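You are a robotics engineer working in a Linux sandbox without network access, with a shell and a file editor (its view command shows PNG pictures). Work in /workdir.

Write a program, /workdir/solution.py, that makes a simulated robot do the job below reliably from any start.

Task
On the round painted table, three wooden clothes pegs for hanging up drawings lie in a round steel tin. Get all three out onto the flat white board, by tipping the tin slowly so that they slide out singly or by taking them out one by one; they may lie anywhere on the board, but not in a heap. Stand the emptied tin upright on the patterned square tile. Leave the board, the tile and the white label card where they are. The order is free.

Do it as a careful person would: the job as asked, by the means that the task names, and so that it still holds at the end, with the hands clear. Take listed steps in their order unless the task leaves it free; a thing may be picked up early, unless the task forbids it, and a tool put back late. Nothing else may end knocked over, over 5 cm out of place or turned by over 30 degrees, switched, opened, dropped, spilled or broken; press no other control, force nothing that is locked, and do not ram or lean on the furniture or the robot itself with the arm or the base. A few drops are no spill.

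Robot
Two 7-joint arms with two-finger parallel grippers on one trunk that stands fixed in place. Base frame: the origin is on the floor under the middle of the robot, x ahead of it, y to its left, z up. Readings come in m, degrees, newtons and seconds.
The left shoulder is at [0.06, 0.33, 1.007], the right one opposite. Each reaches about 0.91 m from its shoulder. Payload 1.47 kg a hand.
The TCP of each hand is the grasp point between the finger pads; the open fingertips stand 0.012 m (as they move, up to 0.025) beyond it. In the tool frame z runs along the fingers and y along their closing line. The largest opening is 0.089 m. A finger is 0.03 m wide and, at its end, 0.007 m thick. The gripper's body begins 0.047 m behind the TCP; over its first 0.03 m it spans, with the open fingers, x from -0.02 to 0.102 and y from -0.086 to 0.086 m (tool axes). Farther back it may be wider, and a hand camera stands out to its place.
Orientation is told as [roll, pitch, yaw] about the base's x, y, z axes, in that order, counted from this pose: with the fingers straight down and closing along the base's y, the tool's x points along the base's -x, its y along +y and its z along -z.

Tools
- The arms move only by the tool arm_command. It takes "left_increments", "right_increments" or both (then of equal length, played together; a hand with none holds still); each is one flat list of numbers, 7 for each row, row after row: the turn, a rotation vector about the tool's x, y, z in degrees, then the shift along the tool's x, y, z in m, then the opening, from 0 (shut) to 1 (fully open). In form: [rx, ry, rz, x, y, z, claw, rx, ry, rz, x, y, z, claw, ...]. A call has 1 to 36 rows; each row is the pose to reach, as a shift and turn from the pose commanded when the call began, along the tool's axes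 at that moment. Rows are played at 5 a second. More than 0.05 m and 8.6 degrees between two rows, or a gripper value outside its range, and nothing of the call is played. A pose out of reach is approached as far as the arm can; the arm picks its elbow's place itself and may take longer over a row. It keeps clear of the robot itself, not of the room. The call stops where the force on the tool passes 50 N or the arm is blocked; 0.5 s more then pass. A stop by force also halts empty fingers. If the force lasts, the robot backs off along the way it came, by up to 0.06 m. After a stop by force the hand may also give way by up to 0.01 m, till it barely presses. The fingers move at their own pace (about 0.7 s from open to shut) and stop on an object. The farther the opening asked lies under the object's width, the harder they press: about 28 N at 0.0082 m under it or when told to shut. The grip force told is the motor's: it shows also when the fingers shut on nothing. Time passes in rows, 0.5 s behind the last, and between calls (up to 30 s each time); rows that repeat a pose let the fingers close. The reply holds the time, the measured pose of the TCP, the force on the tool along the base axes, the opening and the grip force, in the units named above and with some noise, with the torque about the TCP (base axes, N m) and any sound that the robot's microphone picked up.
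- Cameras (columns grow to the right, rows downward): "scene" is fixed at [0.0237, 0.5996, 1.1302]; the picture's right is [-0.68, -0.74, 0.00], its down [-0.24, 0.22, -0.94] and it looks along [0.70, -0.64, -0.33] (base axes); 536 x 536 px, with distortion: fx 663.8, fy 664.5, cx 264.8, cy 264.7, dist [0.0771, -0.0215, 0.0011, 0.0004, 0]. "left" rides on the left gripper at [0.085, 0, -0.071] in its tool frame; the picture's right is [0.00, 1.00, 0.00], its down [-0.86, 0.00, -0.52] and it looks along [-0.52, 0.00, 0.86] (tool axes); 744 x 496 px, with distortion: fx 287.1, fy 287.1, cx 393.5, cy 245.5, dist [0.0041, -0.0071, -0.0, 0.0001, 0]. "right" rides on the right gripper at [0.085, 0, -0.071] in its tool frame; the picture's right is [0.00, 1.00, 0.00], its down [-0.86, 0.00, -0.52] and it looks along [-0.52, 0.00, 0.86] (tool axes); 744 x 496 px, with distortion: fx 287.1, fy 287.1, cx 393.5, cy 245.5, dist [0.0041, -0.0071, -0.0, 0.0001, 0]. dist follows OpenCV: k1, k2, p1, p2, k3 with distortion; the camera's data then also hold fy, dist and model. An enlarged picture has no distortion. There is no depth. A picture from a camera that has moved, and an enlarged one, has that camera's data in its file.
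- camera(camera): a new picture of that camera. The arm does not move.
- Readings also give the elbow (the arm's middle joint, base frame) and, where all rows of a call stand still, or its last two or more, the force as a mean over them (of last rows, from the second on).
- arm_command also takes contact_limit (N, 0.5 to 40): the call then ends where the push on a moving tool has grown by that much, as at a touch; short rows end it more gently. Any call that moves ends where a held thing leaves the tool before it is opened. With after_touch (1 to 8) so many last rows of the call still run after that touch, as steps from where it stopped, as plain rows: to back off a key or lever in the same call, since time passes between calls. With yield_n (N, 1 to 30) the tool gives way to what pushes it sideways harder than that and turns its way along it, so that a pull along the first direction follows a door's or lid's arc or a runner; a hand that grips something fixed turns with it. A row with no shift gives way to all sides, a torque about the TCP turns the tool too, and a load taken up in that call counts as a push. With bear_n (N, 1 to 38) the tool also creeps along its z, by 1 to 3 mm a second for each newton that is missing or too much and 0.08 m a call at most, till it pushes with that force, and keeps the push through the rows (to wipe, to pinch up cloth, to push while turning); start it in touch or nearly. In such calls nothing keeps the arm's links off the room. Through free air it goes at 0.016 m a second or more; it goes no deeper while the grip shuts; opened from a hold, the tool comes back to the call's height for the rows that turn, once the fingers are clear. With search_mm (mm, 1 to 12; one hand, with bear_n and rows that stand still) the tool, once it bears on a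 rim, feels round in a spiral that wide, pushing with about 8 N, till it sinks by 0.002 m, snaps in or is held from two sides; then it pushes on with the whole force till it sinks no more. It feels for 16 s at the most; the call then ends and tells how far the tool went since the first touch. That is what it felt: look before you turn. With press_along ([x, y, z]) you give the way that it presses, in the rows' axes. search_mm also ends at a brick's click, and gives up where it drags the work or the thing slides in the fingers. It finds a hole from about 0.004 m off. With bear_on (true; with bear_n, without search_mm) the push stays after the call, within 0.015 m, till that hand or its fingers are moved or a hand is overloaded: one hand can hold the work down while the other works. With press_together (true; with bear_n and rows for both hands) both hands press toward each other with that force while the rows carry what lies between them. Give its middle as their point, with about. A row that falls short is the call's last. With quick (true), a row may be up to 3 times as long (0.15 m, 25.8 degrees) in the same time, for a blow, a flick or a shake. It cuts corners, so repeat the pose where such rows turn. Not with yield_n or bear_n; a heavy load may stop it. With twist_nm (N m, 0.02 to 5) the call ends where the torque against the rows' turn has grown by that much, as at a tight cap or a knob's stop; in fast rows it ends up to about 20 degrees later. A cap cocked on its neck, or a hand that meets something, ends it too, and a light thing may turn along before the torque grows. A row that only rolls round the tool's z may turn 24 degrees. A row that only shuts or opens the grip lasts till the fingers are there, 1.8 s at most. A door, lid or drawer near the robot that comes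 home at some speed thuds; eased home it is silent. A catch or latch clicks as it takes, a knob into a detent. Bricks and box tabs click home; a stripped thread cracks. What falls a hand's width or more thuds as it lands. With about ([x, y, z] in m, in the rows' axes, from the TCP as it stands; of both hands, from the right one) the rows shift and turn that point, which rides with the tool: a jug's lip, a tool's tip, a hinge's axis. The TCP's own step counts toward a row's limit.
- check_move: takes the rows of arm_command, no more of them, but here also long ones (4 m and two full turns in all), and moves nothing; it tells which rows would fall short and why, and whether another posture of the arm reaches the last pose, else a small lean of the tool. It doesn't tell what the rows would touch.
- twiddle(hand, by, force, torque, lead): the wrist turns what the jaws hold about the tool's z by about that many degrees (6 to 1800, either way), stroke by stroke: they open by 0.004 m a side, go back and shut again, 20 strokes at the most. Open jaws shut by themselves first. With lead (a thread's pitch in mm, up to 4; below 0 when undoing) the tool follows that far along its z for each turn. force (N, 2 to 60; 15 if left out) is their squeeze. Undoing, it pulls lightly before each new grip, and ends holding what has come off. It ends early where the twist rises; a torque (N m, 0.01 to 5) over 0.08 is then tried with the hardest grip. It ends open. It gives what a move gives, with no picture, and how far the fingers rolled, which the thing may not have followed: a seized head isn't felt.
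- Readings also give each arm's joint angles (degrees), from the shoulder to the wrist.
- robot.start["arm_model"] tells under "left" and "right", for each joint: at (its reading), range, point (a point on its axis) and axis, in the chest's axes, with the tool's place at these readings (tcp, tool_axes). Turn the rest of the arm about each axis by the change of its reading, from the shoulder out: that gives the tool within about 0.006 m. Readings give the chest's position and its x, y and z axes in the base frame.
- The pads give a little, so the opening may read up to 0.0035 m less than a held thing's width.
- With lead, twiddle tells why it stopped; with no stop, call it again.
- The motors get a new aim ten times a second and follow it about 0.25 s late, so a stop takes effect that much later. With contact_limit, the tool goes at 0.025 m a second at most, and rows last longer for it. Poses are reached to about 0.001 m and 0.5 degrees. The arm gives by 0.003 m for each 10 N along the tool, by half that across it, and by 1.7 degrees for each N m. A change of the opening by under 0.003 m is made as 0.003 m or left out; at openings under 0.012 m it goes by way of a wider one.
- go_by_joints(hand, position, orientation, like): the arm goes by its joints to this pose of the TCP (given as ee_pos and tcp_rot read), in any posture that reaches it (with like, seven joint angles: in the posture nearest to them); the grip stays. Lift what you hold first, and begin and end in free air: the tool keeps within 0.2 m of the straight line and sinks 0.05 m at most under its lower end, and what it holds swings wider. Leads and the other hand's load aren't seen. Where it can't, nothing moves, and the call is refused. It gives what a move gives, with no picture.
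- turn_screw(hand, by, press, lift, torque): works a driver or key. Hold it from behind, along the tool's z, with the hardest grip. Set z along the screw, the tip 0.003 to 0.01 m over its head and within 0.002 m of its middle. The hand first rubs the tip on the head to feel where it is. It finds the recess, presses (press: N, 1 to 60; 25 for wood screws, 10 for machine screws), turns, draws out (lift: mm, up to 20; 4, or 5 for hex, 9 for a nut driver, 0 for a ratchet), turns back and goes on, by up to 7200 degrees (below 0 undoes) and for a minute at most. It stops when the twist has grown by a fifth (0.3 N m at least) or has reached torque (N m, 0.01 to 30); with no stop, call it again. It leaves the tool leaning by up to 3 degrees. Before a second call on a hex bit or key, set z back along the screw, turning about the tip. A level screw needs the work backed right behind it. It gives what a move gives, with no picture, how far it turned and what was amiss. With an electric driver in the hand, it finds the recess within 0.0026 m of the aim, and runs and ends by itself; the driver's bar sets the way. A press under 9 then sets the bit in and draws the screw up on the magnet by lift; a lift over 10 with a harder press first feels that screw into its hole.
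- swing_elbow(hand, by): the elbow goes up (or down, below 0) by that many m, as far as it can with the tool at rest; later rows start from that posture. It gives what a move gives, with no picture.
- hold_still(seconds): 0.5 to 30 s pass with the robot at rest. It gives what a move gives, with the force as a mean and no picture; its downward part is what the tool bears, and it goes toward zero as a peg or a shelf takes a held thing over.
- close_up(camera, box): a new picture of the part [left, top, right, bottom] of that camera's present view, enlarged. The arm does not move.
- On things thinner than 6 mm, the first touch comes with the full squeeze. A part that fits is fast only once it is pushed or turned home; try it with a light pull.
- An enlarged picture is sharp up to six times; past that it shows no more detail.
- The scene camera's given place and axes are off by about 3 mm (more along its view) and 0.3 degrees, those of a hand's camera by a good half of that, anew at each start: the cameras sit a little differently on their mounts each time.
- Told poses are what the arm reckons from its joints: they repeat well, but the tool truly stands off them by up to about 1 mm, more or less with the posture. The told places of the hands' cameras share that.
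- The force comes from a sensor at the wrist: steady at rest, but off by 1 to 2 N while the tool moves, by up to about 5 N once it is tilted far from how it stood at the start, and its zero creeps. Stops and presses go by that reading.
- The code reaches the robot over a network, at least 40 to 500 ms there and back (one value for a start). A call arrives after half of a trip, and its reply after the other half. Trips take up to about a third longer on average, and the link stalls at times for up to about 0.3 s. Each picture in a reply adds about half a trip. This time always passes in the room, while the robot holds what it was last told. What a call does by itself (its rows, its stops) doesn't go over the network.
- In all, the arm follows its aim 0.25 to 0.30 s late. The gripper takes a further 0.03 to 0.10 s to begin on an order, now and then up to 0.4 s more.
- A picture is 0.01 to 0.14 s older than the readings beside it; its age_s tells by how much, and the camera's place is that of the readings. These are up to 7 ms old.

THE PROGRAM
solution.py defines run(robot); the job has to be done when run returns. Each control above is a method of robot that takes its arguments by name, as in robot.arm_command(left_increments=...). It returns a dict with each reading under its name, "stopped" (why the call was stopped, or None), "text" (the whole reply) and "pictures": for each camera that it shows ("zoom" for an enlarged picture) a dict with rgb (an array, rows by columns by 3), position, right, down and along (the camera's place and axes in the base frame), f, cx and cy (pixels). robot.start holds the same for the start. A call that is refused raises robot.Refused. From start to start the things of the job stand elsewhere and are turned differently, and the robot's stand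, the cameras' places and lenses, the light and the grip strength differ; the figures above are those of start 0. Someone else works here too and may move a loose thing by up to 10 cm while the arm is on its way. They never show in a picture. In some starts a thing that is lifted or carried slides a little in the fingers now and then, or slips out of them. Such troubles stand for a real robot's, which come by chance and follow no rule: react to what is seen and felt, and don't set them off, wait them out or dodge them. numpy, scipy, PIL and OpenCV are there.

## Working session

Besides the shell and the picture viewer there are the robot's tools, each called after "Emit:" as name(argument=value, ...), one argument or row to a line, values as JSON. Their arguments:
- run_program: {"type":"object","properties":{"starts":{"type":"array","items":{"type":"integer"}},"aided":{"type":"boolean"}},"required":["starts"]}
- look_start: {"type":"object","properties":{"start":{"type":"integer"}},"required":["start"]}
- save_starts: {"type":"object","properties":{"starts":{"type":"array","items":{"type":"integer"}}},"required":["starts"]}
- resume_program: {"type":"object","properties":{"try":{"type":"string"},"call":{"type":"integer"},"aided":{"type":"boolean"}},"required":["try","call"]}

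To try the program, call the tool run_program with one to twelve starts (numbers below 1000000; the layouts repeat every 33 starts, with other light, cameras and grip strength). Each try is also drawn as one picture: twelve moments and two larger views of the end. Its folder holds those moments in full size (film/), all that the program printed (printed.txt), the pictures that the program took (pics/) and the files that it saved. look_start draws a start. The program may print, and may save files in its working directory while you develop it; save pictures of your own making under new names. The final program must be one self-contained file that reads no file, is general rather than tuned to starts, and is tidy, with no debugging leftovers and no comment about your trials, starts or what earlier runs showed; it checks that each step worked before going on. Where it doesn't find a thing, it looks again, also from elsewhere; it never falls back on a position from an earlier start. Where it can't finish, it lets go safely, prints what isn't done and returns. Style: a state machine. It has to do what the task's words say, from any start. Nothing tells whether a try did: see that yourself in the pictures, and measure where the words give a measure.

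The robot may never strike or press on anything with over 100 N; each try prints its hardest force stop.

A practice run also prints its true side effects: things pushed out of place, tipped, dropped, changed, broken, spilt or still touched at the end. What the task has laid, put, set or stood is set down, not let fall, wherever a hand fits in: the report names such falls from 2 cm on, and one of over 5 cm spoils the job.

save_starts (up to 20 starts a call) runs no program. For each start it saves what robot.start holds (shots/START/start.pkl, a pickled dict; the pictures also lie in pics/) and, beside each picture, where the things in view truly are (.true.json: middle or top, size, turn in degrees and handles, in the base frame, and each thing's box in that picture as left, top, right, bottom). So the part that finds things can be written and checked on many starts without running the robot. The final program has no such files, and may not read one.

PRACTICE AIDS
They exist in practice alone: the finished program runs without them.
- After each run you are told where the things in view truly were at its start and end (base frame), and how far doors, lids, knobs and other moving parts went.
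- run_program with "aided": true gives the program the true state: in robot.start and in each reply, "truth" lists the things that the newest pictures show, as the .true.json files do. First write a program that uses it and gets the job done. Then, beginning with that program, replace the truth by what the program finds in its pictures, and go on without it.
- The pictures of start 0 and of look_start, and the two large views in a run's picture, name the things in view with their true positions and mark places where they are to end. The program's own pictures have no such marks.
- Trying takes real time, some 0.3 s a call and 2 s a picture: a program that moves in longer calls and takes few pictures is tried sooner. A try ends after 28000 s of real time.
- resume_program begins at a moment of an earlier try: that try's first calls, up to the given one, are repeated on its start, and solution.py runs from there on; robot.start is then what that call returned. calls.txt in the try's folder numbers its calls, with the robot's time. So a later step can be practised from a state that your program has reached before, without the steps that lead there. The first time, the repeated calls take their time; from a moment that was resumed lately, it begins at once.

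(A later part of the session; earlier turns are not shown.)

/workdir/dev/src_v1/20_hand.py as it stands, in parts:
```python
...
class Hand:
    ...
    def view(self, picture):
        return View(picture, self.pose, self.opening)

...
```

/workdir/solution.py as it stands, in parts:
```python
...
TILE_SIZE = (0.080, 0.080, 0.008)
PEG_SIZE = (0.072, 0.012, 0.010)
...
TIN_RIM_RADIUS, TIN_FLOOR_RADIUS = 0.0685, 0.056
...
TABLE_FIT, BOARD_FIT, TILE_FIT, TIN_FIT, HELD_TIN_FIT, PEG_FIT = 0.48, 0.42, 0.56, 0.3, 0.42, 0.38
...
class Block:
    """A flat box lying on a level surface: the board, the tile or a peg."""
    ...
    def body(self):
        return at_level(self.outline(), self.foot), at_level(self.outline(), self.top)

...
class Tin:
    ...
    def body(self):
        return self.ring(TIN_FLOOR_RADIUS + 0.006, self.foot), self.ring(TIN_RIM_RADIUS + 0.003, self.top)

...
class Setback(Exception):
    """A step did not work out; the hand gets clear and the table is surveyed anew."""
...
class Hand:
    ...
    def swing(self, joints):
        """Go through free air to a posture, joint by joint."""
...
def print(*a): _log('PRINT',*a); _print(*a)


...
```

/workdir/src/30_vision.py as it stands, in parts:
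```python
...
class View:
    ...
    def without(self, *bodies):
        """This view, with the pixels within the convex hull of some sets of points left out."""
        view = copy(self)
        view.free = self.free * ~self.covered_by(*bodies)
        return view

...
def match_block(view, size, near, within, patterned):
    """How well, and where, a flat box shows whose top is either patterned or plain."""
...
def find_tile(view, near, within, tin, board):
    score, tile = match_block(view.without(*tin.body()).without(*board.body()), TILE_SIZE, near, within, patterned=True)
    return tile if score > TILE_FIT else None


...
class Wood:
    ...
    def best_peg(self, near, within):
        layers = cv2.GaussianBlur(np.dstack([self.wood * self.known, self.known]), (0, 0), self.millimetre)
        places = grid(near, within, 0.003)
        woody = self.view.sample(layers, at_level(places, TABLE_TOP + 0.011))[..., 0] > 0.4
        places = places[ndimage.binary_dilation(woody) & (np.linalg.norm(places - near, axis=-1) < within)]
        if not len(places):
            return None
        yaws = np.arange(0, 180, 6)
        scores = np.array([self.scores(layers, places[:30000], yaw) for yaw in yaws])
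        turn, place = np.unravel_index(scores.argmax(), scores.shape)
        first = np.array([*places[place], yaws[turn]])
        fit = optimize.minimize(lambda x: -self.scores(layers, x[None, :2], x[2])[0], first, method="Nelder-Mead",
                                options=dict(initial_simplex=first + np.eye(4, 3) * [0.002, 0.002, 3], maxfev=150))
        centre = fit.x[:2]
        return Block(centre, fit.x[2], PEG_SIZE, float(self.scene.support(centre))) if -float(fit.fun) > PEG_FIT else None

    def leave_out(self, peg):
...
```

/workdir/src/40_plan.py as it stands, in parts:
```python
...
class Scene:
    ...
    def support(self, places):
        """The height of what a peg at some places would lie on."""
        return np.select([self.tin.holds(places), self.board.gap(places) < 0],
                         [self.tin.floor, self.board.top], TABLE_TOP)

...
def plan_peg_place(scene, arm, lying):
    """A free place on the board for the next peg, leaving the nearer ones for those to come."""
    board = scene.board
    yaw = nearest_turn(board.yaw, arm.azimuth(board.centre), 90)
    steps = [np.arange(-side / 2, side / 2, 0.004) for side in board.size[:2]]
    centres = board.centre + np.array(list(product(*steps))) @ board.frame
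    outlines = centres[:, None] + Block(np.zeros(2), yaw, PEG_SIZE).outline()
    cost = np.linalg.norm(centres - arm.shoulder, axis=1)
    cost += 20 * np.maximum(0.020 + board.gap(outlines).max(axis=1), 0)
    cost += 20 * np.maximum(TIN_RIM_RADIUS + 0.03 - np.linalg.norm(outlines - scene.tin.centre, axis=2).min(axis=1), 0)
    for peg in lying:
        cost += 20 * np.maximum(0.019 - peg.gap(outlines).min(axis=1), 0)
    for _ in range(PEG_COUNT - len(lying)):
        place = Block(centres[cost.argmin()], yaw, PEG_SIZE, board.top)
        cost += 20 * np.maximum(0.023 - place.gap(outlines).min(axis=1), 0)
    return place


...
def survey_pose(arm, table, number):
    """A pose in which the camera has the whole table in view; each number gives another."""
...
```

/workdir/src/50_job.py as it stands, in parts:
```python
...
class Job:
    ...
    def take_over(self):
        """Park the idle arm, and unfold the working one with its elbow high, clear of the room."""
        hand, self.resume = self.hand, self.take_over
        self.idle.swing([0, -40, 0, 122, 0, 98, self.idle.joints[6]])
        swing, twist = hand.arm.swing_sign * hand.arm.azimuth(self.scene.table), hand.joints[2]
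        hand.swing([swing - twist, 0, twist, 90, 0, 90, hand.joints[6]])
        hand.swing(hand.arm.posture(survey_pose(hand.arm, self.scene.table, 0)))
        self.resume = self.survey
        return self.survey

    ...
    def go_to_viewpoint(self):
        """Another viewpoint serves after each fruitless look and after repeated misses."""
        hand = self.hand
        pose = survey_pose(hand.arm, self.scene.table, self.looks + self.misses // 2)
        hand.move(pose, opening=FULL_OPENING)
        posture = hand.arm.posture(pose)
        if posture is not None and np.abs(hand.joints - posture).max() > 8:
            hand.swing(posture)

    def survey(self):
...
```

Emit:
run_program(
  starts=[0,31,3,12,26,28],
  aided=true,
)

```text
start 0: the program ran to its end; ended at 322 s after 186 calls; force stops 0; side effects: none; picture: runs/013_start0/film.png
truly, at the start (base frame, m): clothes peg middle [0.58, 0.127, 0.714], turned -1.0 degrees; primed panel middle [0.67, -0.04, 0.711], turned 180.0 degrees; clothes peg middle [0.58, 0.101, 0.714], turned -1.0 degrees; clothes peg middle [0.581, 0.153, 0.714], turned -1.0 degrees; ultrasonic bath middle [0.58, 0.127, 0.73], turned -1.0 degrees; painted tile middle [0.74, 0.222, 0.709], turned 165.0 degrees; decorated bottle middle [0.58, 0.57, 1.087], turned -140.0 degrees
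truly, at the end (base frame, m): clothes peg middle [0.626, -0.021, 0.722], turned 0.0 degrees; primed panel middle [0.67, -0.04, 0.711], turned 180.0 degrees; clothes peg middle [0.626, -0.051, 0.722], turned 0.0 degrees; clothes peg middle [0.625, 0.009, 0.722], turned 0.0 degrees; ultrasonic bath middle [0.738, 0.224, 0.738], turned 12.0 degrees
lay_peg: sabotage edge
lay_peg: sabotage edge
lay_peg: sabotage edge
pick_peg: the fingers met something on their way down
Done.

start 31: the program ran to its end; ended at 273 s after 130 calls; force stops 0; side effects: none; picture: runs/013_start31/film.png
truly, at the start (base frame, m): clothes peg middle [0.63, 0.15, 0.714], turned 180.0 degrees; primed panel middle [0.67, -0.04, 0.711], turned 180.0 degrees; clothes peg middle [0.63, 0.176, 0.714], turned 180.0 degrees; clothes peg middle [0.63, 0.124, 0.714], turned 180.0 degrees; ultrasonic bath middle [0.63, 0.15, 0.73], turned 180.0 degrees; painted tile middle [0.797, 0.19, 0.709], turned -137.0 degrees; decorated bottle middle [0.58, 0.57, 1.087], turned -140.0 degrees; exhibit label middle [0.89, 0.03, 0.724], turned 180.0 degrees
truly, at the end (base frame, m): clothes peg middle [0.628, -0.059, 0.723], turned -180.0 degrees; primed panel middle [0.67, -0.04, 0.711], turned 180.0 degrees; clothes peg middle [0.63, -0.027, 0.722], turned -179.0 degrees; clothes peg middle [0.631, 0.008, 0.722], turned -180.0 degrees; ultrasonic bath middle [0.795, 0.19, 0.738], turned -174.0 degrees
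lay_peg: sabotage edge
lay_peg: sabotage edge
lay_peg: sabotage moving
Done.

start 3: the program ran to its end; ended at 234 s after 125 calls; force stops 0; side effects: none; picture: runs/013_start3/film.png
truly, at the start (base frame, m): clothes peg middle [0.53, 0.15, 0.714], turned -180.0 degrees; primed panel middle [0.57, -0.04, 0.711], turned -180.0 degrees; clothes peg middle [0.53, 0.176, 0.714], turned -180.0 degrees; clothes peg middle [0.53, 0.124, 0.714], turned -180.0 degrees; ultrasonic bath middle [0.53, 0.15, 0.73], turned -180.0 degrees; painted tile middle [0.708, 0.17, 0.709], turned 136.0 degrees; decorated bottle middle [0.48, 0.57, 1.087], turned -140.0 degrees; seashell lamp base with its shade middle [0.635, 0.65, 1.167], turned -180.0 degrees
truly, at the end (base frame, m): clothes peg middle [0.53, -0.027, 0.722], turned 180.0 degrees; primed panel middle [0.57, -0.04, 0.711], turned 180.0 degrees; clothes peg middle [0.53, -0.024, 0.732], turned -180.0 degrees; clothes peg middle [0.529, -0.058, 0.722], turned -180.0 degrees; ultrasonic bath middle [0.705, 0.168, 0.738], turned -173.0 degrees
lay_peg: sabotage moving
lay_peg: sabotage edge
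lay_peg: sabotage edge
Not done: only 2 of the 3 pegs were seen lying apart on the board.

start 12: the program ran to its end; ended at 269 s after 135 calls; force stops 0; side effects: none; picture: runs/013_start12/film.png
truly, at the start (base frame, m): clothes peg middle [0.552, -0.339, 0.714], turned 135.0 degrees; primed panel middle [0.445, -0.502, 0.711], turned 135.0 degrees; clothes peg middle [0.57, -0.321, 0.714], turned 135.0 degrees; clothes peg middle [0.533, -0.358, 0.714], turned 135.0 degrees; ultrasonic bath middle [0.552, -0.339, 0.73], turned 135.0 degrees; painted tile middle [0.702, -0.515, 0.709], turned 100.0 degrees; exhibit label middle [0.651, -0.608, 0.724], turned 135.0 degrees; decorated bottle middle [0.813, -0.007, 1.087], turned 175.0 degrees
truly, at the end (base frame, m): clothes peg middle [0.382, -0.508, 0.722], turned 134.0 degrees; primed panel middle [0.446, -0.502, 0.711], turned 135.0 degrees; clothes peg middle [0.405, -0.48, 0.722], turned 134.0 degrees; clothes peg middle [0.432, -0.457, 0.722], turned 134.0 degrees; ultrasonic bath middle [0.7, -0.518, 0.738], turned 121.0 degrees; painted tile middle [0.702, -0.515, 0.709], turned 100.0 degrees
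truly, parts that move: near radiator valve turns from 0 (shut) to 180 (open) degrees: 0 at the start, 0 to 0 on the way, 0 at the end
lay_peg: sabotage edge
lay_peg: sabotage edge
lay_peg: sabotage edge
Done.

start 26: the program ran to its end; ended at 248 s after 117 calls; force stops 0; side effects: none; picture: runs/013_start26/film.png
truly, at the start (base frame, m): clothes peg middle [0.526, 0.12, 0.714], turned 1.0 degrees; primed panel middle [0.57, -0.09, 0.711], turned 180.0 degrees; clothes peg middle [0.526, 0.094, 0.714], turned 1.0 degrees; clothes peg middle [0.526, 0.146, 0.714], turned 1.0 degrees; ultrasonic bath middle [0.526, 0.12, 0.73], turned 1.0 degrees; painted tile middle [0.695, 0.14, 0.709], turned -103.0 degrees; decorated bottle middle [0.48, 0.52, 1.087], turned -140.0 degrees; seashell lamp base with its shade middle [0.635, 0.6, 1.167], turned 180.0 degrees; exhibit label middle [0.79, -0.02, 0.724], turned 180.0 degrees
truly, at the end (base frame, m): clothes peg middle [0.523, -0.07, 0.722], turned 0.0 degrees; primed panel middle [0.57, -0.09, 0.711], turned 180.0 degrees; clothes peg middle [0.525, -0.031, 0.722], turned -8.0 degrees; clothes peg middle [0.526, -0.108, 0.722], turned 0.0 degrees; ultrasonic bath middle [0.694, 0.14, 0.738], turned 8.0 degrees; decorated bottle middle [0.48, 0.52, 1.087], turned -140.0 degrees
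truly, parts that move: near radiator valve turns from 0 (shut) to 180 (open) degrees: 0 at the start, 0 to 0 on the way, 0 at the end
lay_peg: sabotage edge
lay_peg: sabotage edge
pick_peg: the fingers did not shut on one peg
lay_peg: sabotage edge
Done.

start 28: the program ran to its end; ended at 511 s after 230 calls; force stops 0; side effects: none; picture: runs/013_start28/film.png
truly, at the start (base frame, m): clothes peg middle [0.519, 0.128, 0.714], turned -6.0 degrees; primed panel middle [0.62, -0.04, 0.711], turned 180.0 degrees; clothes peg middle [0.516, 0.102, 0.714], turned -6.0 degrees; clothes peg middle [0.522, 0.154, 0.714], turned -6.0 degrees; ultrasonic bath middle [0.519, 0.128, 0.73], turned -6.0 degrees; painted tile middle [0.792, 0.113, 0.709], turned -81.0 degrees
truly, at the end (base frame, m): clothes peg middle [0.578, 0.012, 0.722], turned 0.0 degrees; primed panel middle [0.62, -0.04, 0.711], turned 180.0 degrees; clothes peg middle [0.575, -0.053, 0.722], turned 0.0 degrees; clothes peg middle [0.578, -0.024, 0.722], turned 0.0 degrees; ultrasonic bath middle [0.79, 0.116, 0.738], turned 1.0 degrees; decorated bottle middle [0.53, 0.57, 1.087], turned -140.0 degrees
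lay_peg: sabotage edge
lay_peg: sabotage moving
lay_peg: sabotage edge
pick_peg: the fingers met something on their way down
pick_peg: the fingers met something on their way down
Done.
```

```bash
cd /workdir && python dev/brief.py 013_start3 | cut -c1-210 | head -90
```

```text
0.0 l  __init__ tip=[0.4365,0.3142,1.0149] hpr=[-180.0,0.0,0.0] F=[0.0,0.0,0.0] w=0.0888 g=0.0 stop=
0.0 r  __init__ tip=[0.4448,-0.1282,0.9597] hpr=[180.0,0.0,0.0] F=[0.0,0.0,0.0] w=0.0888 g=0.1 stop=
VIEW 1 get_ready  clo[0.53, 0.15, 0.714]y-180t0 clo[0.53, 0.176, 0.714]y-180t0 clo[0.53, 0.124, 0.714]y-180t0 pri[0.57, -0.04, 0.711]y-180t0 ult[0.53, 0.15, 0.73]y-180t0 pai[0.708, 0.17, 0.709]y136t0
VIEW 2 get_ready  
VIEW 3 survey  
pegs (0.528,0.149,0.709 y0) (0.528,0.175,0.709 y-0) (0.526,0.123,0.709 y0)
plan (0.526,0.123,0.709 y0) p0 r0 o0.0215 off0.001 room0.0033 -> (0.526,-0.064,0.717 y0)
scores peg:0.7 peg:0.73 peg:0.66
VIEW 4 pick_peg  exh[0.79, 0.03, 0.724]y-180t0
pegs (0.529,0.150,0.709 y-1) (0.528,0.176,0.709 y-1) (0.528,0.124,0.709 y-0)
plan (0.528,0.124,0.709 y-0) p0 r0 o0.0215 off0.001 room0.0033 -> (0.526,-0.064,0.717 y0)
scores peg:0.83 peg:0.81 peg:0.81
29.4 l pick_peg lower tip=[0.5281,0.1222,0.7107] hpr=[-0.3,-0.2,-0.0] F=[0.5,0.2,0.2] w=0.0216 g=0.0 row 19: TOUCH
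SABOTAGE moving 0.29
35.5 l lay_peg _drop_moving tip=[0.5257,-0.0656,0.7651] hpr=[-0.3,-0.2,0.1] F=[-0.1,-0.5,-0.2] w=0.0312 g=0.1
PRINT lay_peg: sabotage moving
VIEW 5 survey  clo[0.53, 0.053, 0.71]y179t0
pegs (0.528,0.148,0.709 y0) (0.528,0.175,0.709 y-0) (0.528,0.052,0.705 y-1)
plan (0.528,0.148,0.709 y0) p0 r0 o0.0215 off0.001 room0.0035 -> (0.526,-0.028,0.717 y0)
scores peg:0.7 peg:0.74 peg:0.63
VIEW 6 pick_peg  
pegs (0.528,0.176,0.709 y-0) (0.529,0.149,0.709 y-0)
plan (0.529,0.149,0.709 y-0) p0 r0 o0.0215 off0.001 room0.0035 -> (0.526,-0.028,0.717 y0)
scores peg:0.83 peg:0.81
54.5 l pick_peg lower tip=[0.5286,0.1482,0.7104] hpr=[-0.3,0.0,0.2] F=[0.4,0.2,0.7] w=0.0211 g=0.0 row 19: TOUCH
SABOTAGE edge 0.68
PRINT lay_peg: sabotage edge
VIEW 7 survey  clo[0.53, 0.028, 0.722]y180t0
pegs (0.528,0.175,0.709 y-0) (0.529,0.029,0.717 y-1) (0.528,0.053,0.705 y-1)
plan (0.528,0.175,0.709 y-0) p0 r0 o0.0240 off0.000 room0.0060 -> (0.527,-0.003,0.717 y0)
scores peg:0.73 peg:0.63 peg:0.62
VIEW 8 pick_peg  
pegs (0.528,0.176,0.709 y-0)
plan (0.528,0.176,0.709 y-0) p0 r0 o0.0240 off0.000 room0.0060 -> (0.527,-0.003,0.717 y0)
scores peg:0.78
79.8 l pick_peg lower tip=[0.5282,0.1762,0.7083] hpr=[-0.2,0.0,-0.3] F=[0.0,-0.2,0.3] w=0.024 g=0.1 row 21: TOUCH
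SABOTAGE edge 0.81
PRINT lay_peg: sabotage edge
VIEW 9 survey  clo[0.529, 0.031, 0.732]y-180t0
pegs (0.527,0.028,0.717 y-1) (0.529,0.053,0.705 y-1)
scores peg:0.64 peg:0.64 peg:0.2
VIEW 10 survey  
pegs (0.531,0.029,0.717 y0) (0.528,0.053,0.705 y-1)
scores peg:0.79 peg:0.64 peg:0.2
VIEW 11 survey  
pegs (0.526,0.028,0.717 y1) (0.528,0.053,0.705 y-1)
scores peg:0.75 peg:0.66 peg:0.18
VIEW 12 survey  
pegs (0.531,0.028,0.717 y-0) (0.527,0.052,0.705 y-2)
plan_tin_move (90, 0)
scores peg:0.71 peg:0.61 peg:0.17
VIEW 13 pick_tin  
plan_tin_move (90, 0)
122.1 l pick_tin lower tip=[0.4707,0.1732,0.7298] hpr=[-110.8,-0.1,8.5] F=[-0.1,-0.1,0.0] w=0.0304 g=0.0
VIEW 14 carry_tin  ult[0.529, 0.151, 0.763]y-179t1
find_held_tin (0.535,0.152,0.733 y0)
VIEW 15 carry_tin  ult[0.553, 0.153, 0.763]y-179t1
find_held_tin (0.560,0.154,0.733 y0)
VIEW 16 carry_tin  ult[0.579, 0.156, 0.763]y-178t1
find_held_tin (0.581,0.157,0.736 y0)
VIEW 17 carry_tin  ult[0.604, 0.158, 0.763]y-177t1
find_held_tin (0.606,0.159,0.736 y0)
VIEW 18 carry_tin  ult[0.629, 0.161, 0.763]y-176t1
find_held_tin (0.631,0.162,0.736 y0)
VIEW 19 carry_tin  ult[0.655, 0.163, 0.763]y-175t1
find_held_tin (0.657,0.164,0.736 y0)
VIEW 20 carry_tin  ult[0.679, 0.166, 0.763]y-174t1
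find_held_tin (0.681,0.167,0.736 y0)
153.7 l stand_tin lower tip=[0.6441,0.1833,0.7386] hpr=[-104.3,-0.0,8.7] F=[-0.4,-0.5,-1.6] w=0.006 g=27.6 row 12: TOUCH
VIEW 21 survey  ult[0.705, 0.168, 0.738]y-173t0
pegs (0.528,0.052,0.705 y-1) (0.528,0.029,0.717 y-2)
plan (0.528,0.029,0.717 y-2) p0 r0 o0.0240 off0.000 room0.0060 -> (0.526,-0.028,0.717 y0)
scores peg:0.65 peg:0.63 peg:0.2
VIEW 22 pick_peg  
pegs (0.526,0.029,0.717 y-1) (0.528,0.053,0.705 y-1)
plan (0.526,0.029,0.717 y-1) p0 r0 o0.0240 off0.000 room0.0060 -> (0.526,-0.028,0.717 y0)
scores peg:0.8 peg:0.72 peg:0.07
175.9 l pick_peg lower tip=[0.5255,0.0287,0.7164] hpr=[-1.5,0.0,-0.1] F=[-0.4,-0.3,0.3] w=0.024 g=0.1 row 21: TOUCH
184.5 l lay_peg lower tip=[0.5264,-0.0276,0.7162] hpr=[0.0,-0.1,-0.1] F=[0.0,-0.7,0.5] w=0.0124 g=27.8 row 16: TOUCH
VIEW 23 survey  clo[0.53, -0.028, 0.722]y180t0 clo[0.53, -0.028, 0.732]y180t0
pegs (0.528,-0.027,0.717 y-0) (0.529,0.053,0.705 y-1)
plan (0.529,0.053,0.705 y-1) p0 r0 o0.0200 off0.002 room0.0020 -> (0.526,-0.060,0.717 y0)
scores peg:0.76 peg:0.63 peg:0.2
VIEW 24 pick_peg  
pegs (0.528,0.053,0.705 y-1)
plan (0.528,0.053,0.705 y-1) p0 r0 o0.0215 off0.001 room0.0020 -> (0.526,-0.060,0.717 y0)
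scores peg:0.76
203.6 l pick_peg lower tip=[0.5274,0.0543,0.7085] hpr=[-1.4,-0.1,0.1] F=[-0.2,0.3,0.4] w=0.0221 g=0.0 row 20: TOUCH
213.0 l lay_peg lower tip=[0.5266,-0.0583,0.7208] hpr=[0.3,0.2,0.1] F=[0.1,0.0,0.4] w=0.0124 g=27.7 row 16: TOUCH
VIEW 25 survey  clo[0.53, -0.024, 0.732]y-180t0 clo[0.529, -0.058, 0.722]y-180t0
```

```bash
cd /workdir && python dev/brief.py 013_start28 | grep -v "^scores\|find_held\|carry_tin" | cut -c1-170 | sed -n 5,150p
```

```text
VIEW 3 survey  
pegs (0.525,0.156,0.709 y174) (0.519,0.104,0.709 y174) (0.525,0.130,0.709 y174)
plan (0.519,0.104,0.709 y174) p0 r0 o0.0215 off0.001 room0.0035 -> (0.576,-0.060,0.717 y0)
VIEW 4 pick_peg  exh[0.84, 0.03, 0.724]y180t0
pegs (0.520,0.153,0.709 y174) (0.518,0.128,0.709 y173) (0.519,0.102,0.709 y174)
plan (0.519,0.102,0.709 y174) p0 r0 o0.0215 off0.001 room0.0028 -> (0.576,-0.060,0.717 y0)
32.8 l pick_peg lower tip=[0.5186,0.101,0.711] hpr=[-5.9,-0.1,0.1] F=[0.0,0.0,0.7] w=0.0216 g=0.0 row 19: TOUCH
SABOTAGE edge 0.35
PRINT lay_peg: sabotage edge
VIEW 5 survey  clo[0.537, 0.044, 0.71]y-4t0
pegs (0.524,0.156,0.709 y174) (0.526,0.129,0.709 y174) (0.540,0.047,0.705 y175)
plan (0.526,0.129,0.709 y174) p0 r0 o0.0215 off0.001 room0.0035 -> (0.576,-0.024,0.717 y-0)
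VIEW 6 pick_peg  
pegs (0.523,0.154,0.709 y174) (0.518,0.128,0.709 y174)
plan (0.518,0.128,0.709 y174) p0 r0 o0.0215 off0.001 room0.0035 -> (0.576,-0.024,0.717 y-0)
59.7 l pick_peg lower tip=[0.5185,0.126,0.7108] hpr=[-5.9,-0.1,0.0] F=[0.1,0.0,0.6] w=0.0216 g=0.1 row 19: TOUCH
SABOTAGE moving 0.15
66.0 l lay_peg _drop_moving tip=[0.5756,-0.025,0.7667] hpr=[0.1,-0.1,0.1] F=[0.0,0.5,0.7] w=0.0313 g=0.0
PRINT lay_peg: sabotage moving
VIEW 7 survey  clo[0.527, 0.097, 0.714]y-5t0
pegs (0.538,0.099,0.709 y175) (0.525,0.156,0.709 y174) (0.540,0.047,0.705 y176)
plan (0.538,0.099,0.709 y175) p0 r-10 o0.0240 off0.008 room0.0059 -> (0.576,-0.024,0.717 y0)
VIEW 8 pick_peg  
pegs (0.530,0.097,0.709 y174) (0.521,0.154,0.709 y173) (0.538,0.045,0.705 y-2)
plan (0.530,0.097,0.709 y174) p0 r-10 o0.0240 off0.008 room0.0060 -> (0.576,-0.024,0.717 y0)
87.1 l pick_peg lower tip=[0.5215,0.0986,0.7117] hpr=[-5.4,0.1,-10.1] F=[-0.2,0.1,0.8] w=0.0241 g=0.0 row 20: TOUCH
SABOTAGE edge 0.48
PRINT lay_peg: sabotage edge
VIEW 9 survey  clo[0.55, 0.046, 0.72]y1t0
pegs (0.525,0.156,0.709 y174) (0.548,0.048,0.705 y-0)
plan (0.525,0.156,0.709 y174) p0 r0 o0.0240 off0.000 room0.0060 -> (0.576,-0.024,0.717 y0)
VIEW 10 pick_peg  
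pegs (0.521,0.154,0.709 y173)
plan (0.521,0.154,0.709 y173) p0 r0 o0.0240 off0.000 room0.0060 -> (0.576,-0.024,0.717 y0)
113.8 l pick_peg lower tip=[0.5213,0.1536,0.7086] hpr=[-6.9,-0.0,-0.1] F=[0.3,-0.3,0.2] w=0.0241 g=0.1 row 20: TOUCH
125.2 l lay_peg lower tip=[0.5774,-0.0238,0.7168] hpr=[0.0,0.1,0.2] F=[0.4,0.0,0.7] w=0.0122 g=27.8 row 15: TOUCH
VIEW 11 survey  clo[0.578, -0.024, 0.722]y0t0
pegs (0.581,-0.020,0.717 y0) (0.547,0.047,0.705 y2)
VIEW 12 survey  
pegs (0.577,-0.021,0.717 y0) (0.550,0.047,0.705 y3)
VIEW 13 survey  
pegs (0.580,-0.019,0.717 y0) (0.547,0.045,0.705 y5)
VIEW 14 survey  
pegs (0.577,-0.020,0.717 y-0) (0.551,0.045,0.705 y6)
plan_tin_move (90, 0)
VIEW 15 pick_tin  
plan_tin_move (90, 0)
168.7 l pick_tin lower tip=[0.4613,0.1531,0.7302] hpr=[-113.6,0.0,8.4] F=[0.3,0.1,-0.1] w=0.0295 g=0.2
224.9 l stand_tin lower tip=[0.7298,0.1342,0.7396] hpr=[-106.6,0.2,8.7] F=[0.0,-0.2,-1.2] w=0.005 g=27.0 row 11: TOUCH
VIEW 27 survey  ult[0.79, 0.116, 0.738]y1t0
pegs (0.581,-0.020,0.717 y0) (0.547,0.047,0.705 y2)
plan (0.547,0.047,0.705 y2) p0 r0 o0.0200 off0.002 room-0.0063 -> (0.576,-0.052,0.717 y0)
VIEW 28 pick_peg  
pegs (0.543,0.047,0.705 y2) (0.579,-0.024,0.717 y0)
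plan (0.543,0.047,0.705 y2) p0 r0 o0.0200 off0.002 room-0.0062 -> (0.576,-0.056,0.717 y0)
247.6 l slide_peg lower tip=[0.5435,0.0506,0.7237] hpr=[1.8,0.1,-0.1] F=[-0.1,-0.3,0.8] w=0.0 g=19.4 row 12: TOUCH
VIEW 29 survey  clo[0.548, 0.064, 0.711]y4t90 clo[0.536, 0.041, 0.71]y0t0
pegs (0.581,-0.020,0.717 y0) (0.539,0.044,0.705 y-1) (0.550,0.067,0.705 y4)
plan (0.550,0.067,0.705 y4) p0 r0 o0.0200 off0.002 room0.0008 -> (0.576,0.012,0.717 y0)
VIEW 30 pick_peg  
pegs (0.545,0.064,0.705 y3) (0.537,0.042,0.705 y1)
plan (0.545,0.064,0.705 y3) p0 r0 o0.0200 off0.002 room0.0001 -> (0.576,0.012,0.717 y0)
270.9 l slide_peg lower tip=[0.5452,0.0689,0.7161] hpr=[3.3,-0.1,0.1] F=[0.0,-0.3,0.5] w=0.0 g=18.5 row 16: TOUCH
VIEW 31 survey  clo[0.548, 0.062, 0.711]y4t90
pegs (0.581,-0.020,0.717 y-0) (0.550,0.065,0.705 y3) (0.539,0.044,0.705 y0)
plan (0.550,0.065,0.705 y3) p0 r0 o0.0200 off0.002 room-0.0009 -> (0.576,0.012,0.717 y-0)
VIEW 32 pick_peg  
pegs (0.545,0.063,0.705 y4) (0.537,0.042,0.705 y-0)
plan (0.545,0.063,0.705 y4) p0 r0 o0.0200 off0.002 room-0.0016 -> (0.576,0.012,0.717 y-0)
294.2 l pick_peg lower tip=[0.5445,0.0639,0.7144] hpr=[3.5,0.0,0.0] F=[0.3,-0.7,0.3] w=0.0194 g=0.0 row 15: TOUCH
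PRINT pick_peg: the fingers met something on their way down
VIEW 33 survey  
pegs (0.581,-0.020,0.717 y-0) (0.550,0.065,0.705 y4) (0.540,0.044,0.705 y-0)
plan (0.550,0.065,0.705 y4) p0 r0 o0.0200 off0.002 room-0.0008 -> (0.576,0.012,0.717 y-0)
VIEW 34 pick_peg  
pegs (0.545,0.063,0.705 y4) (0.537,0.042,0.705 y-0)
plan (0.545,0.063,0.705 y4) p0 r0 o0.0200 off0.002 room-0.0015 -> (0.576,0.012,0.717 y-0)
313.9 l slide_peg lower tip=[0.5456,0.0673,0.7162] hpr=[4.3,-0.1,0.0] F=[0.4,-0.5,0.1] w=0.0 g=23.0 row 16: TOUCH
VIEW 35 survey  clo[0.548, 0.069, 0.71]y4t180
pegs (0.581,-0.020,0.717 y-0) (0.539,0.043,0.705 y-2) (0.551,0.073,0.705 y4)
plan (0.539,0.043,0.705 y-2) p0 r0 o0.0200 off0.002 room-0.0099 -> (0.576,0.012,0.717 y0)
VIEW 36 pick_peg  
pegs (0.549,0.069,0.705 y4) (0.536,0.042,0.705 y0) (0.579,-0.024,0.717 y0)
plan (0.536,0.042,0.705 y0) p0 r0 o0.0240 off0.023 room-0.0082 -> (0.576,0.012,0.717 y0)
VIEW 37 pick_peg  
pegs (0.549,0.070,0.705 y4) (0.536,0.042,0.705 y0) (0.575,-0.024,0.717 y1)
plan (0.536,0.042,0.705 y0) p0 r0 o0.0240 off0.023 room-0.0080 -> (0.576,0.012,0.717 y0)
340.6 l slide_peg lower tip=[0.5396,0.043,0.7138] hpr=[0.3,0.1,0.0] F=[-0.2,-0.3,0.0] w=0.0 g=19.2 row 16: TOUCH
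VIEW 38 survey  clo[0.554, 0.049, 0.71]y0t0
pegs (0.581,-0.020,0.717 y0) (0.551,0.072,0.705 y4) (0.558,0.052,0.705 y0)
plan (0.558,0.052,0.705 y0) p0 r0 o0.0160 off0.000 room-0.0011 -> (0.576,0.012,0.717 y0)
VIEW 39 pick_peg  
pegs (0.546,0.070,0.705 y4) (0.555,0.049,0.705 y-1) (0.579,-0.024,0.717 y0)
plan (0.555,0.049,0.705 y-1) p0 r0 o0.0175 off0.001 room-0.0041 -> (0.576,0.012,0.717 y0)
364.4 l pick_peg lower tip=[0.5549,0.0498,0.7164] hpr=[-0.5,0.2,-0.1] F=[-0.4,0.0,0.8] w=0.0176 g=0.1 row 14: TOUCH
PRINT pick_peg: the fingers met something on their way down
VIEW 40 survey  
pegs (0.576,-0.021,0.717 y0) (0.553,0.072,0.705 y4) (0.559,0.051,0.705 y-0)
plan (0.559,0.051,0.705 y-0) p0 r0 o0.0160 off0.000 room-0.0006 -> (0.576,0.011,0.717 y-0)
VIEW 41 pick_peg  
pegs (0.546,0.070,0.705 y4) (0.554,0.049,0.705 y-1) (0.578,-0.024,0.717 y-0)
plan (0.554,0.049,0.705 y-1) p0 r0 o0.0175 off0.001 room-0.0032 -> (0.576,0.011,0.717 y-0)
386.0 l slide_peg lower tip=[0.5582,0.0482,0.7138] hpr=[-0.5,0.1,-0.0] F=[0.3,-0.5,0.3] w=0.0 g=23.1 row 17: TOUCH
VIEW 42 survey  clo[0.564, 0.048, 0.71]y0t0
pegs (0.577,-0.021,0.717 y0) (0.552,0.072,0.705 y4) (0.571,0.050,0.705 y0)
plan (0.571,0.050,0.705 y0) p0 r0 o0.0175 off0.001 room-0.0013 -> (0.576,0.011,0.717 y0)
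VIEW 43 pick_peg  
pegs (0.547,0.070,0.705 y4) (0.566,0.048,0.705 y-0) (0.576,-0.022,0.717 y180)
plan (0.566,0.048,0.705 y-0) p0 r0 o0.0200 off0.002 room-0.0037 -> (0.576,0.011,0.717 y0)
409.9 l slide_peg lower tip=[0.5697,0.0482,0.7139] hpr=[-0.2,-0.2,0.1] F=[0.5,-0.3,0.5] w=0.0 g=22.0 row 17: TOUCH
VIEW 44 survey  clo[0.575, 0.047, 0.71]y0t0
pegs (0.581,-0.021,0.717 y-0) (0.552,0.072,0.705 y4) (0.581,0.050,0.705 y0)
plan (0.552,0.072,0.705 y4) p0 r0 o0.0200 off0.002 room0.0005 -> (0.576,0.011,0.717 y0)
VIEW 45 pick_peg  
pegs (0.546,0.070,0.705 y4) (0.576,0.048,0.705 y-0)
plan (0.546,0.070,0.705 y4) p0 r0 o0.0200 off0.002 room0.0011 -> (0.576,0.011,0.717 y0)
434.6 l pick_peg lower tip=[0.5456,0.0715,0.7071] hpr=[4.2,-0.1,0.0] F=[0.3,-0.5,0.7] w=0.0194 g=0.1 row 21: TOUCH
444.6 l lay_peg lower tip=[0.576,0.0121,0.7197] hpr=[0.0,0.1,0.0] F=[0.1,-0.4,1.2] w=0.0122 g=28.3 row 16: TOUCH
VIEW 46 survey  clo[0.578, 0.012, 0.722]y0t180
pegs (0.581,-0.020,0.717 y-0) (0.581,0.016,0.717 y-0) (0.579,0.051,0.705 y0)
plan (0.579,0.051,0.705 y0) p0 r0 o0.0200 off0.002 room-0.0019 -> (0.576,-0.052,0.717 y-0)
VIEW 47 pick_peg  
pegs (0.577,0.013,0.717 y0) (0.573,0.049,0.705 y0) (0.576,-0.023,0.717 y180)
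plan (0.573,0.049,0.705 y0) p0 r0 o0.0200 off0.002 room-0.0042 -> (0.576,-0.056,0.717 y-0)
465.8 l slide_peg lower tip=[0.5725,0.0524,0.7138] hpr=[0.3,0.1,0.0] F=[0.2,-0.3,1.0] w=0.0 g=22.5 row 17: TOUCH
VIEW 48 survey  clo[0.576, 0.054, 0.71]y0t0
pegs (0.581,-0.020,0.717 y0) (0.582,0.016,0.717 y-0) (0.579,0.058,0.705 y0)
plan (0.579,0.058,0.705 y0) p0 r0 o0.0215 off0.001 room0.0031 -> (0.577,-0.052,0.717 y0)
VIEW 49 pick_peg  
pegs (0.576,0.013,0.717 y1) (0.577,0.055,0.705 y0)
plan (0.577,0.055,0.705 y0) p0 r0 o0.0200 off0.002 room0.0020 -> (0.577,-0.052,0.717 y0)
491.9 l pick_peg lower tip=[0.5785,0.0545,0.7089] hpr=[0.5,0.3,-0.8] F=[0.1,0.6,2.1] w=0.0194 g=0.0 row 25: TOUCH
502.3 l lay_peg lower tip=[0.5789,-0.053,0.7206] hpr=[-0.0,0.3,-0.7] F=[0.5,-0.6,0.2] w=0.0122 g=28.3 row 16: TOUCH
VIEW 50 survey  clo[0.575, -0.053, 0.722]y0t0
pegs (0.578,-0.049,0.717 y0) (0.581,-0.020,0.717 y-0) (0.582,0.016,0.717 y-0)
PRINT Done.
```

```bash
cd /workdir && cp -r src dev/src_v3 && cat src/*.py > solution.py && awk 'length>118{print FILENAME":"FNR": "length}' src/*.py; python - <<'E'
import ast,re,collections
s=open('/workdir/solution.py').read(); t=ast.parse(s)
words=collections.Counter(re.findall(r'[A-Za-z_]\w*',s))
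names=set()
for n in ast.walk(t):
    if isinstance(n,(ast.FunctionDef,ast.ClassDef)): names.add(n.name)
    elif isinstance(n,ast.Name) and isinstance(n.ctx,ast.Store): names.add(n.id)
    elif isinstance(n,ast.Attribute) and isinstance(n.ctx,ast.Store): names.add(n.attr)
    elif isinstance(n,ast.alias): names.add(n.asname or n.name)
    elif isinstance(n,ast.arg): names.add(n.arg)
print('used once:',[n for n in names if words[n]<2])
attrs={n.attr for n in ast.walk(t) if isinstance(n,ast.Attribute) and isinstance(n.ctx,ast.Store)}
loads={n.attr for n in ast.walk(t) if isinstance(n,ast.Attribute) and isinstance(n.ctx,ast.Load)}
print('never read:',attrs-loads)
for f in ast.walk(t):
    if isinstance(f,ast.FunctionDef):
        st={n.id for n in ast.walk(f) if isinstance(n,ast.Name) and isinstance(n.ctx,ast.Store)}|{a.arg for a in f.args.args}
        ld={n.id for n in ast.walk(f) if isinstance(n,ast.Name) and isinstance(n.ctx,ast.Load)}
        if st-ld-{'_','self'}: print(f.name,st-ld)
print([l for l in s.split('\n') if re.search(r'truth|open\(|pickle|start \d|trial',l)])
E
```

```text
src/30_vision.py:173: 120
src/30_vision.py:242: 122
src/40_plan.py:104: 119
used once: []
never read: set()
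[]
```

```bash
cd /workdir && python - <<'E'
def sub(path,a,b):
    s=open(path).read(); assert s.count(a)==1,(path,a); open(path,'w').write(s.replace(a,b))
sub('src/30_vision.py','''    score, tile = match_block(view.without(*tin.body()).without(*board.body()), TILE_SIZE, near, within, patterned=True)
''','''    rest = view.without(*tin.body()).without(*board.body())
    score, tile = match_block(rest, TILE_SIZE, near, within, patterned=True)
''')
sub('src/30_vision.py','''        centre = fit.x[:2]
        return Block(centre, fit.x[2], PEG_SIZE, float(self.scene.support(centre))) if -float(fit.fun) > PEG_FIT else None
''','''        peg = Block(fit.x[:2], fit.x[2], PEG_SIZE, float(self.scene.support(fit.x[:2])))
        return peg if -float(fit.fun) > PEG_FIT else None
''')
sub('src/40_plan.py','''    cost += 20 * np.maximum(TIN_RIM_RADIUS + 0.03 - np.linalg.norm(outlines - scene.tin.centre, axis=2).min(axis=1), 0)
''','''    from_tin = np.linalg.norm(outlines - scene.tin.centre, axis=2).min(axis=1)
    cost += 20 * np.maximum(TIN_RIM_RADIUS + 0.03 - from_tin, 0)
''')
sub('src/50_job.py','''        hand, self.resume = self.hand, self.take_over
        self.idle.swing(''','''        hand, self.resume = self.hand, self.take_over
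        posture = hand.arm.posture(survey_pose(hand.arm, self.scene.table, 0))
        if posture is None:
            raise Setback("the table is out of reach")
        self.idle.swing(''')
sub('src/50_job.py','''        hand.swing(hand.arm.posture(survey_pose(hand.arm, self.scene.table, 0)))
''','''        hand.swing(posture)
''')
E
cat src/*.py > solution.py && python -c "import solution" && wc solution.py && md5sum solution.py && python -c "
import random; random.seed(5)
L=list(range(33)); random.shuffle(L)
S=[l+33*random.randrange(10,30000) for l in L]
print(S[:11]);print(S[11:22]);print(S[22:]); print(L)"
```

```text
 1035  5472 48201 solution.py
c59d588a1ca0e6c5719ac6997f7c8e6d  solution.py
[668518, 668016, 481355, 137332, 143332, 2256, 942614, 6099, 226819, 836871, 233328]
[179661, 943722, 180353, 313143, 339500, 215406, 583418, 947697, 733298, 676930, 221788]
[196753, 747134, 213213, 966800, 414731, 323423, 23654, 390916, 448990, 179806, 157888]
[4, 30, 17, 19, 13, 12, 2, 27, 10, 24, 18, 9, 21, 8, 6, 29, 15, 11, 3, 5, 1, 28, 7, 14, 0, 32, 20, 23, 26, 31, 25, 22, 16]
```

Emit:
run_program(
  starts=[668518,668016,481355,137332,143332,2256,942614,6099,226819,836871,233328],
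)

```text
start 668518: the program ran to its end; ended at 175 s after 91 calls; force stops 0; side effects: none; picture: runs/014_start668518/film.png
truly, at the start (base frame, m): clothes peg middle [0.58, 0.15, 0.714], turned 180.0 degrees; primed panel middle [0.62, -0.04, 0.711], turned 180.0 degrees; clothes peg middle [0.58, 0.176, 0.714], turned 180.0 degrees; clothes peg middle [0.58, 0.124, 0.714], turned 180.0 degrees; ultrasonic bath middle [0.58, 0.15, 0.73], turned 180.0 degrees; painted tile middle [0.795, 0.166, 0.709], turned -144.0 degrees; decorated bottle middle [0.53, 0.57, 1.087], turned -140.0 degrees; exhibit label middle [0.84, 0.03, 0.724], turned 180.0 degrees
truly, at the end (base frame, m): clothes peg middle [0.576, -0.03, 0.722], turned 180.0 degrees; primed panel middle [0.62, -0.04, 0.711], turned 180.0 degrees; clothes peg middle [0.578, 0.007, 0.722], turned -180.0 degrees; clothes peg middle [0.63, -0.065, 0.722], turned 179.0 degrees; ultrasonic bath middle [0.794, 0.164, 0.738], turned -174.0 degrees
Done.

start 668016: the program ran to its end; ended at 172 s after 87 calls; force stops 0; side effects: none; picture: runs/014_start668016/film.png
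truly, at the start (base frame, m): clothes peg middle [0.614, 0.163, 0.714], turned 179.0 degrees; primed panel middle [0.67, -0.04, 0.711], turned 180.0 degrees; clothes peg middle [0.614, 0.189, 0.714], turned 179.0 degrees; clothes peg middle [0.614, 0.137, 0.714], turned 179.0 degrees; ultrasonic bath middle [0.614, 0.163, 0.73], turned 179.0 degrees; painted tile middle [0.803, 0.179, 0.709], turned 122.0 degrees; decorated bottle middle [0.58, 0.57, 1.087], turned -140.0 degrees; seashell lamp base with its shade middle [0.735, 0.65, 1.167], turned 180.0 degrees
truly, at the end (base frame, m): clothes peg middle [0.627, -0.029, 0.722], turned 180.0 degrees; primed panel middle [0.67, -0.04, 0.711], turned 180.0 degrees; clothes peg middle [0.628, 0.008, 0.722], turned -180.0 degrees; clothes peg middle [0.627, -0.065, 0.722], turned -180.0 degrees; ultrasonic bath middle [0.798, 0.179, 0.738], turned -175.0 degrees
Done.

start 481355: the program ran to its end; ended at 142 s after 83 calls; force stops 0; side effects: none; picture: runs/014_start481355/film.png
truly, at the start (base frame, m): clothes peg middle [0.543, 0.117, 0.714], turned 18.0 degrees; primed panel middle [0.57, -0.09, 0.711], turned 180.0 degrees; clothes peg middle [0.551, 0.092, 0.714], turned 18.0 degrees; clothes peg middle [0.535, 0.142, 0.714], turned 18.0 degrees; ultrasonic bath middle [0.543, 0.117, 0.73], turned 18.0 degrees; painted tile middle [0.706, 0.176, 0.709], turned -87.0 degrees; decorated bottle middle [0.48, 0.52, 1.087], turned -140.0 degrees; exhibit label middle [0.79, -0.02, 0.724], turned 180.0 degrees; seashell lamp base with its shade middle [0.635, 0.6, 1.167], turned -180.0 degrees
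truly, at the end (base frame, m): clothes peg middle [0.525, -0.081, 0.722], turned 0.0 degrees; primed panel middle [0.57, -0.09, 0.711], turned -180.0 degrees; clothes peg middle [0.526, -0.117, 0.722], turned 0.0 degrees; clothes peg middle [0.524, -0.043, 0.722], turned 0.0 degrees; ultrasonic bath middle [0.705, 0.172, 0.738], turned 26.0 degrees; decorated bottle middle [0.48, 0.52, 1.087], turned -140.0 degrees
Done.

start 137332: the program ran to its end; ended at 157 s after 95 calls; force stops 0; side effects: none; picture: runs/014_start137332/film.png
truly, at the start (base frame, m): clothes peg middle [0.547, 0.042, 0.714], turned -18.0 degrees; primed panel middle [0.62, -0.14, 0.711], turned 180.0 degrees; clothes peg middle [0.539, 0.017, 0.714], turned -18.0 degrees; clothes peg middle [0.555, 0.067, 0.714], turned -18.0 degrees; ultrasonic bath middle [0.547, 0.042, 0.73], turned -18.0 degrees; painted tile middle [0.783, 0.072, 0.709], turned -51.0 degrees; decorated bottle middle [0.53, 0.47, 1.087], turned -140.0 degrees; seashell lamp base with its shade middle [0.685, 0.55, 1.167], turned 180.0 degrees
truly, at the end (base frame, m): clothes peg middle [0.578, -0.126, 0.722], turned 0.0 degrees; primed panel middle [0.62, -0.14, 0.711], turned 180.0 degrees; clothes peg middle [0.576, -0.162, 0.722], turned 0.0 degrees; clothes peg middle [0.577, -0.089, 0.722], turned 0.0 degrees; ultrasonic bath middle [0.78, 0.075, 0.738], turned -5.0 degrees; decorated bottle middle [0.53, 0.47, 1.087], turned -140.0 degrees
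Done.

start 143332: the program ran to its end; ended at 162 s after 91 calls; force stops 0; side effects: none; picture: runs/014_start143332/film.png
truly, at the start (base frame, m): clothes peg middle [0.58, 0.15, 0.714], turned -180.0 degrees; primed panel middle [0.62, -0.04, 0.711], turned -180.0 degrees; clothes peg middle [0.58, 0.176, 0.714], turned -180.0 degrees; clothes peg middle [0.58, 0.124, 0.714], turned -180.0 degrees; ultrasonic bath middle [0.58, 0.15, 0.73], turned -180.0 degrees; painted tile middle [0.787, 0.186, 0.709], turned 35.0 degrees; decorated bottle middle [0.53, 0.57, 1.087], turned -140.0 degrees
truly, at the end (base frame, m): clothes peg middle [0.577, -0.03, 0.722], turned 180.0 degrees; primed panel middle [0.62, -0.04, 0.711], turned -180.0 degrees; clothes peg middle [0.578, 0.007, 0.722], turned -180.0 degrees; clothes peg middle [0.578, -0.066, 0.722], turned -180.0 degrees; ultrasonic bath middle [0.786, 0.185, 0.738], turned -174.0 degrees
Done.

start 2256: the program ran to its end; ended at 150 s after 91 calls; force stops 0; side effects: none; picture: runs/014_start2256/film.png
truly, at the start (base frame, m): clothes peg middle [0.552, -0.339, 0.714], turned 135.0 degrees; primed panel middle [0.445, -0.502, 0.711], turned 135.0 degrees; clothes peg middle [0.57, -0.321, 0.714], turned 135.0 degrees; clothes peg middle [0.533, -0.358, 0.714], turned 135.0 degrees; ultrasonic bath middle [0.552, -0.339, 0.73], turned 135.0 degrees; painted tile middle [0.702, -0.515, 0.709], turned 100.0 degrees; decorated bottle middle [0.813, -0.007, 1.087], turned 175.0 degrees; exhibit label middle [0.651, -0.608, 0.724], turned 135.0 degrees
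truly, at the end (base frame, m): clothes peg middle [0.406, -0.48, 0.722], turned 134.0 degrees; primed panel middle [0.445, -0.502, 0.711], turned 135.0 degrees; clothes peg middle [0.382, -0.507, 0.722], turned 134.0 degrees; clothes peg middle [0.434, -0.46, 0.722], turned 134.0 degrees; ultrasonic bath middle [0.703, -0.516, 0.738], turned 122.0 degrees; painted tile middle [0.702, -0.515, 0.709], turned 100.0 degrees
Done.

start 942614: the program ran to its end; ended at 205 s after 97 calls; force stops 0; side effects: none; picture: runs/014_start942614/film.png
truly, at the start (base frame, m): clothes peg middle [0.64, 0.21, 0.714], turned 4.0 degrees; primed panel middle [0.67, -0.04, 0.711], turned -180.0 degrees; clothes peg middle [0.642, 0.184, 0.714], turned 4.0 degrees; clothes peg middle [0.638, 0.236, 0.714], turned 4.0 degrees; ultrasonic bath middle [0.64, 0.21, 0.73], turned 4.0 degrees; painted tile middle [0.791, 0.119, 0.709], turned 47.0 degrees; decorated bottle middle [0.58, 0.57, 1.087], turned -140.0 degrees
truly, at the end (base frame, m): clothes peg middle [0.622, -0.031, 0.722], turned 0.0 degrees; primed panel middle [0.67, -0.04, 0.711], turned -180.0 degrees; clothes peg middle [0.623, -0.067, 0.722], turned 0.0 degrees; clothes peg middle [0.626, 0.006, 0.722], turned 0.0 degrees; ultrasonic bath middle [0.791, 0.119, 0.738], turned -5.0 degrees; decorated bottle middle [0.58, 0.57, 1.087], turned -140.0 degrees
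pick_tin: stopped in row 6 (left hand): the held thing left the tool; the commanded pose is now the measured one
Done.

start 6099: the program ran to its end; ended at 152 s after 85 calls; force stops 0; side effects: none; picture: runs/014_start6099/film.png
truly, at the start (base frame, m): clothes peg middle [0.592, 0.153, 0.714], turned 1.0 degrees; primed panel middle [0.62, -0.09, 0.711], turned -180.0 degrees; clothes peg middle [0.592, 0.127, 0.714], turned 1.0 degrees; clothes peg middle [0.592, 0.179, 0.714], turned 1.0 degrees; ultrasonic bath middle [0.592, 0.153, 0.73], turned 1.0 degrees; painted tile middle [0.755, 0.121, 0.709], turned 44.0 degrees
truly, at the end (base frame, m): clothes peg middle [0.578, -0.077, 0.722], turned 0.0 degrees; primed panel middle [0.62, -0.09, 0.711], turned -180.0 degrees; clothes peg middle [0.575, -0.113, 0.722], turned 0.0 degrees; clothes peg middle [0.575, -0.04, 0.722], turned 0.0 degrees; ultrasonic bath middle [0.754, 0.122, 0.738], turned 2.0 degrees; decorated bottle middle [0.53, 0.52, 1.087], turned -140.0 degrees
Done.

start 226819: the program ran to its end; ended at 174 s after 100 calls; force stops 0; side effects: none; picture: runs/014_start226819/film.png
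truly, at the start (base frame, m): clothes peg middle [0.56, 0.08, 0.714], turned 172.0 degrees; primed panel middle [0.62, -0.09, 0.711], turned -180.0 degrees; clothes peg middle [0.563, 0.106, 0.714], turned 172.0 degrees; clothes peg middle [0.557, 0.054, 0.714], turned 172.0 degrees; ultrasonic bath middle [0.56, 0.08, 0.73], turned 172.0 degrees; painted tile middle [0.776, 0.148, 0.709], turned -166.0 degrees; decorated bottle middle [0.53, 0.52, 1.087], turned -140.0 degrees
truly, at the end (base frame, m): clothes peg middle [0.578, -0.078, 0.722], turned 180.0 degrees; primed panel middle [0.62, -0.09, 0.711], turned -180.0 degrees; clothes peg middle [0.58, -0.041, 0.722], turned -180.0 degrees; clothes peg middle [0.58, -0.114, 0.722], turned 180.0 degrees; ultrasonic bath middle [0.773, 0.148, 0.738], turned -176.0 degrees; decorated bottle middle [0.53, 0.52, 1.087], turned -140.0 degrees
pick_peg: the fingers did not shut on one peg
Done.

start 836871: the program ran to its end; ended at 159 s after 94 calls; force stops 0; side effects: none; picture: runs/014_start836871/film.png
truly, at the start (base frame, m): clothes peg middle [0.565, 0.15, 0.714], turned -15.0 degrees; primed panel middle [0.62, -0.04, 0.711], turned -180.0 degrees; clothes peg middle [0.558, 0.125, 0.714], turned -15.0 degrees; clothes peg middle [0.572, 0.175, 0.714], turned -15.0 degrees; ultrasonic bath middle [0.565, 0.15, 0.73], turned -15.0 degrees; painted tile middle [0.812, 0.149, 0.709], turned -118.0 degrees
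truly, at the end (base frame, m): clothes peg middle [0.576, -0.027, 0.722], turned 0.0 degrees; primed panel middle [0.62, -0.04, 0.711], turned -180.0 degrees; clothes peg middle [0.573, -0.063, 0.722], turned 0.0 degrees; clothes peg middle [0.577, 0.01, 0.722], turned 0.0 degrees; ultrasonic bath middle [0.81, 0.149, 0.738], turned -10.0 degrees; decorated bottle middle [0.53, 0.57, 1.087], turned -140.0 degrees
Done.

start 233328: the program ran to its end; ended at 153 s after 85 calls; force stops 0; side effects: none; picture: runs/014_start233328/film.png
truly, at the start (base frame, m): clothes peg middle [0.624, 0.15, 0.714], turned -180.0 degrees; primed panel middle [0.57, -0.09, 0.711], turned 180.0 degrees; clothes peg middle [0.624, 0.176, 0.714], turned -180.0 degrees; clothes peg middle [0.624, 0.124, 0.714], turned -180.0 degrees; ultrasonic bath middle [0.624, 0.15, 0.73], turned -180.0 degrees; painted tile middle [0.777, 0.101, 0.709], turned 60.0 degrees; decorated bottle middle [0.48, 0.52, 1.087], turned -140.0 degrees; seashell lamp base with its shade middle [0.635, 0.6, 1.167], turned 180.0 degrees; exhibit label middle [0.79, -0.02, 0.724], turned 180.0 degrees
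truly, at the end (base frame, m): clothes peg middle [0.529, -0.08, 0.722], turned 180.0 degrees; primed panel middle [0.57, -0.09, 0.711], turned 180.0 degrees; clothes peg middle [0.527, -0.044, 0.722], turned -180.0 degrees; clothes peg middle [0.529, -0.117, 0.722], turned -180.0 degrees; ultrasonic bath middle [0.78, 0.1, 0.738], turned 179.0 degrees; decorated bottle middle [0.48, 0.52, 1.087], turned -140.0 degrees
truly, parts that move: near radiator valve turns from 0 (shut) to 180 (open) degrees: 0 at the start, 0 to 0 on the way, 0 at the end
Done.
```

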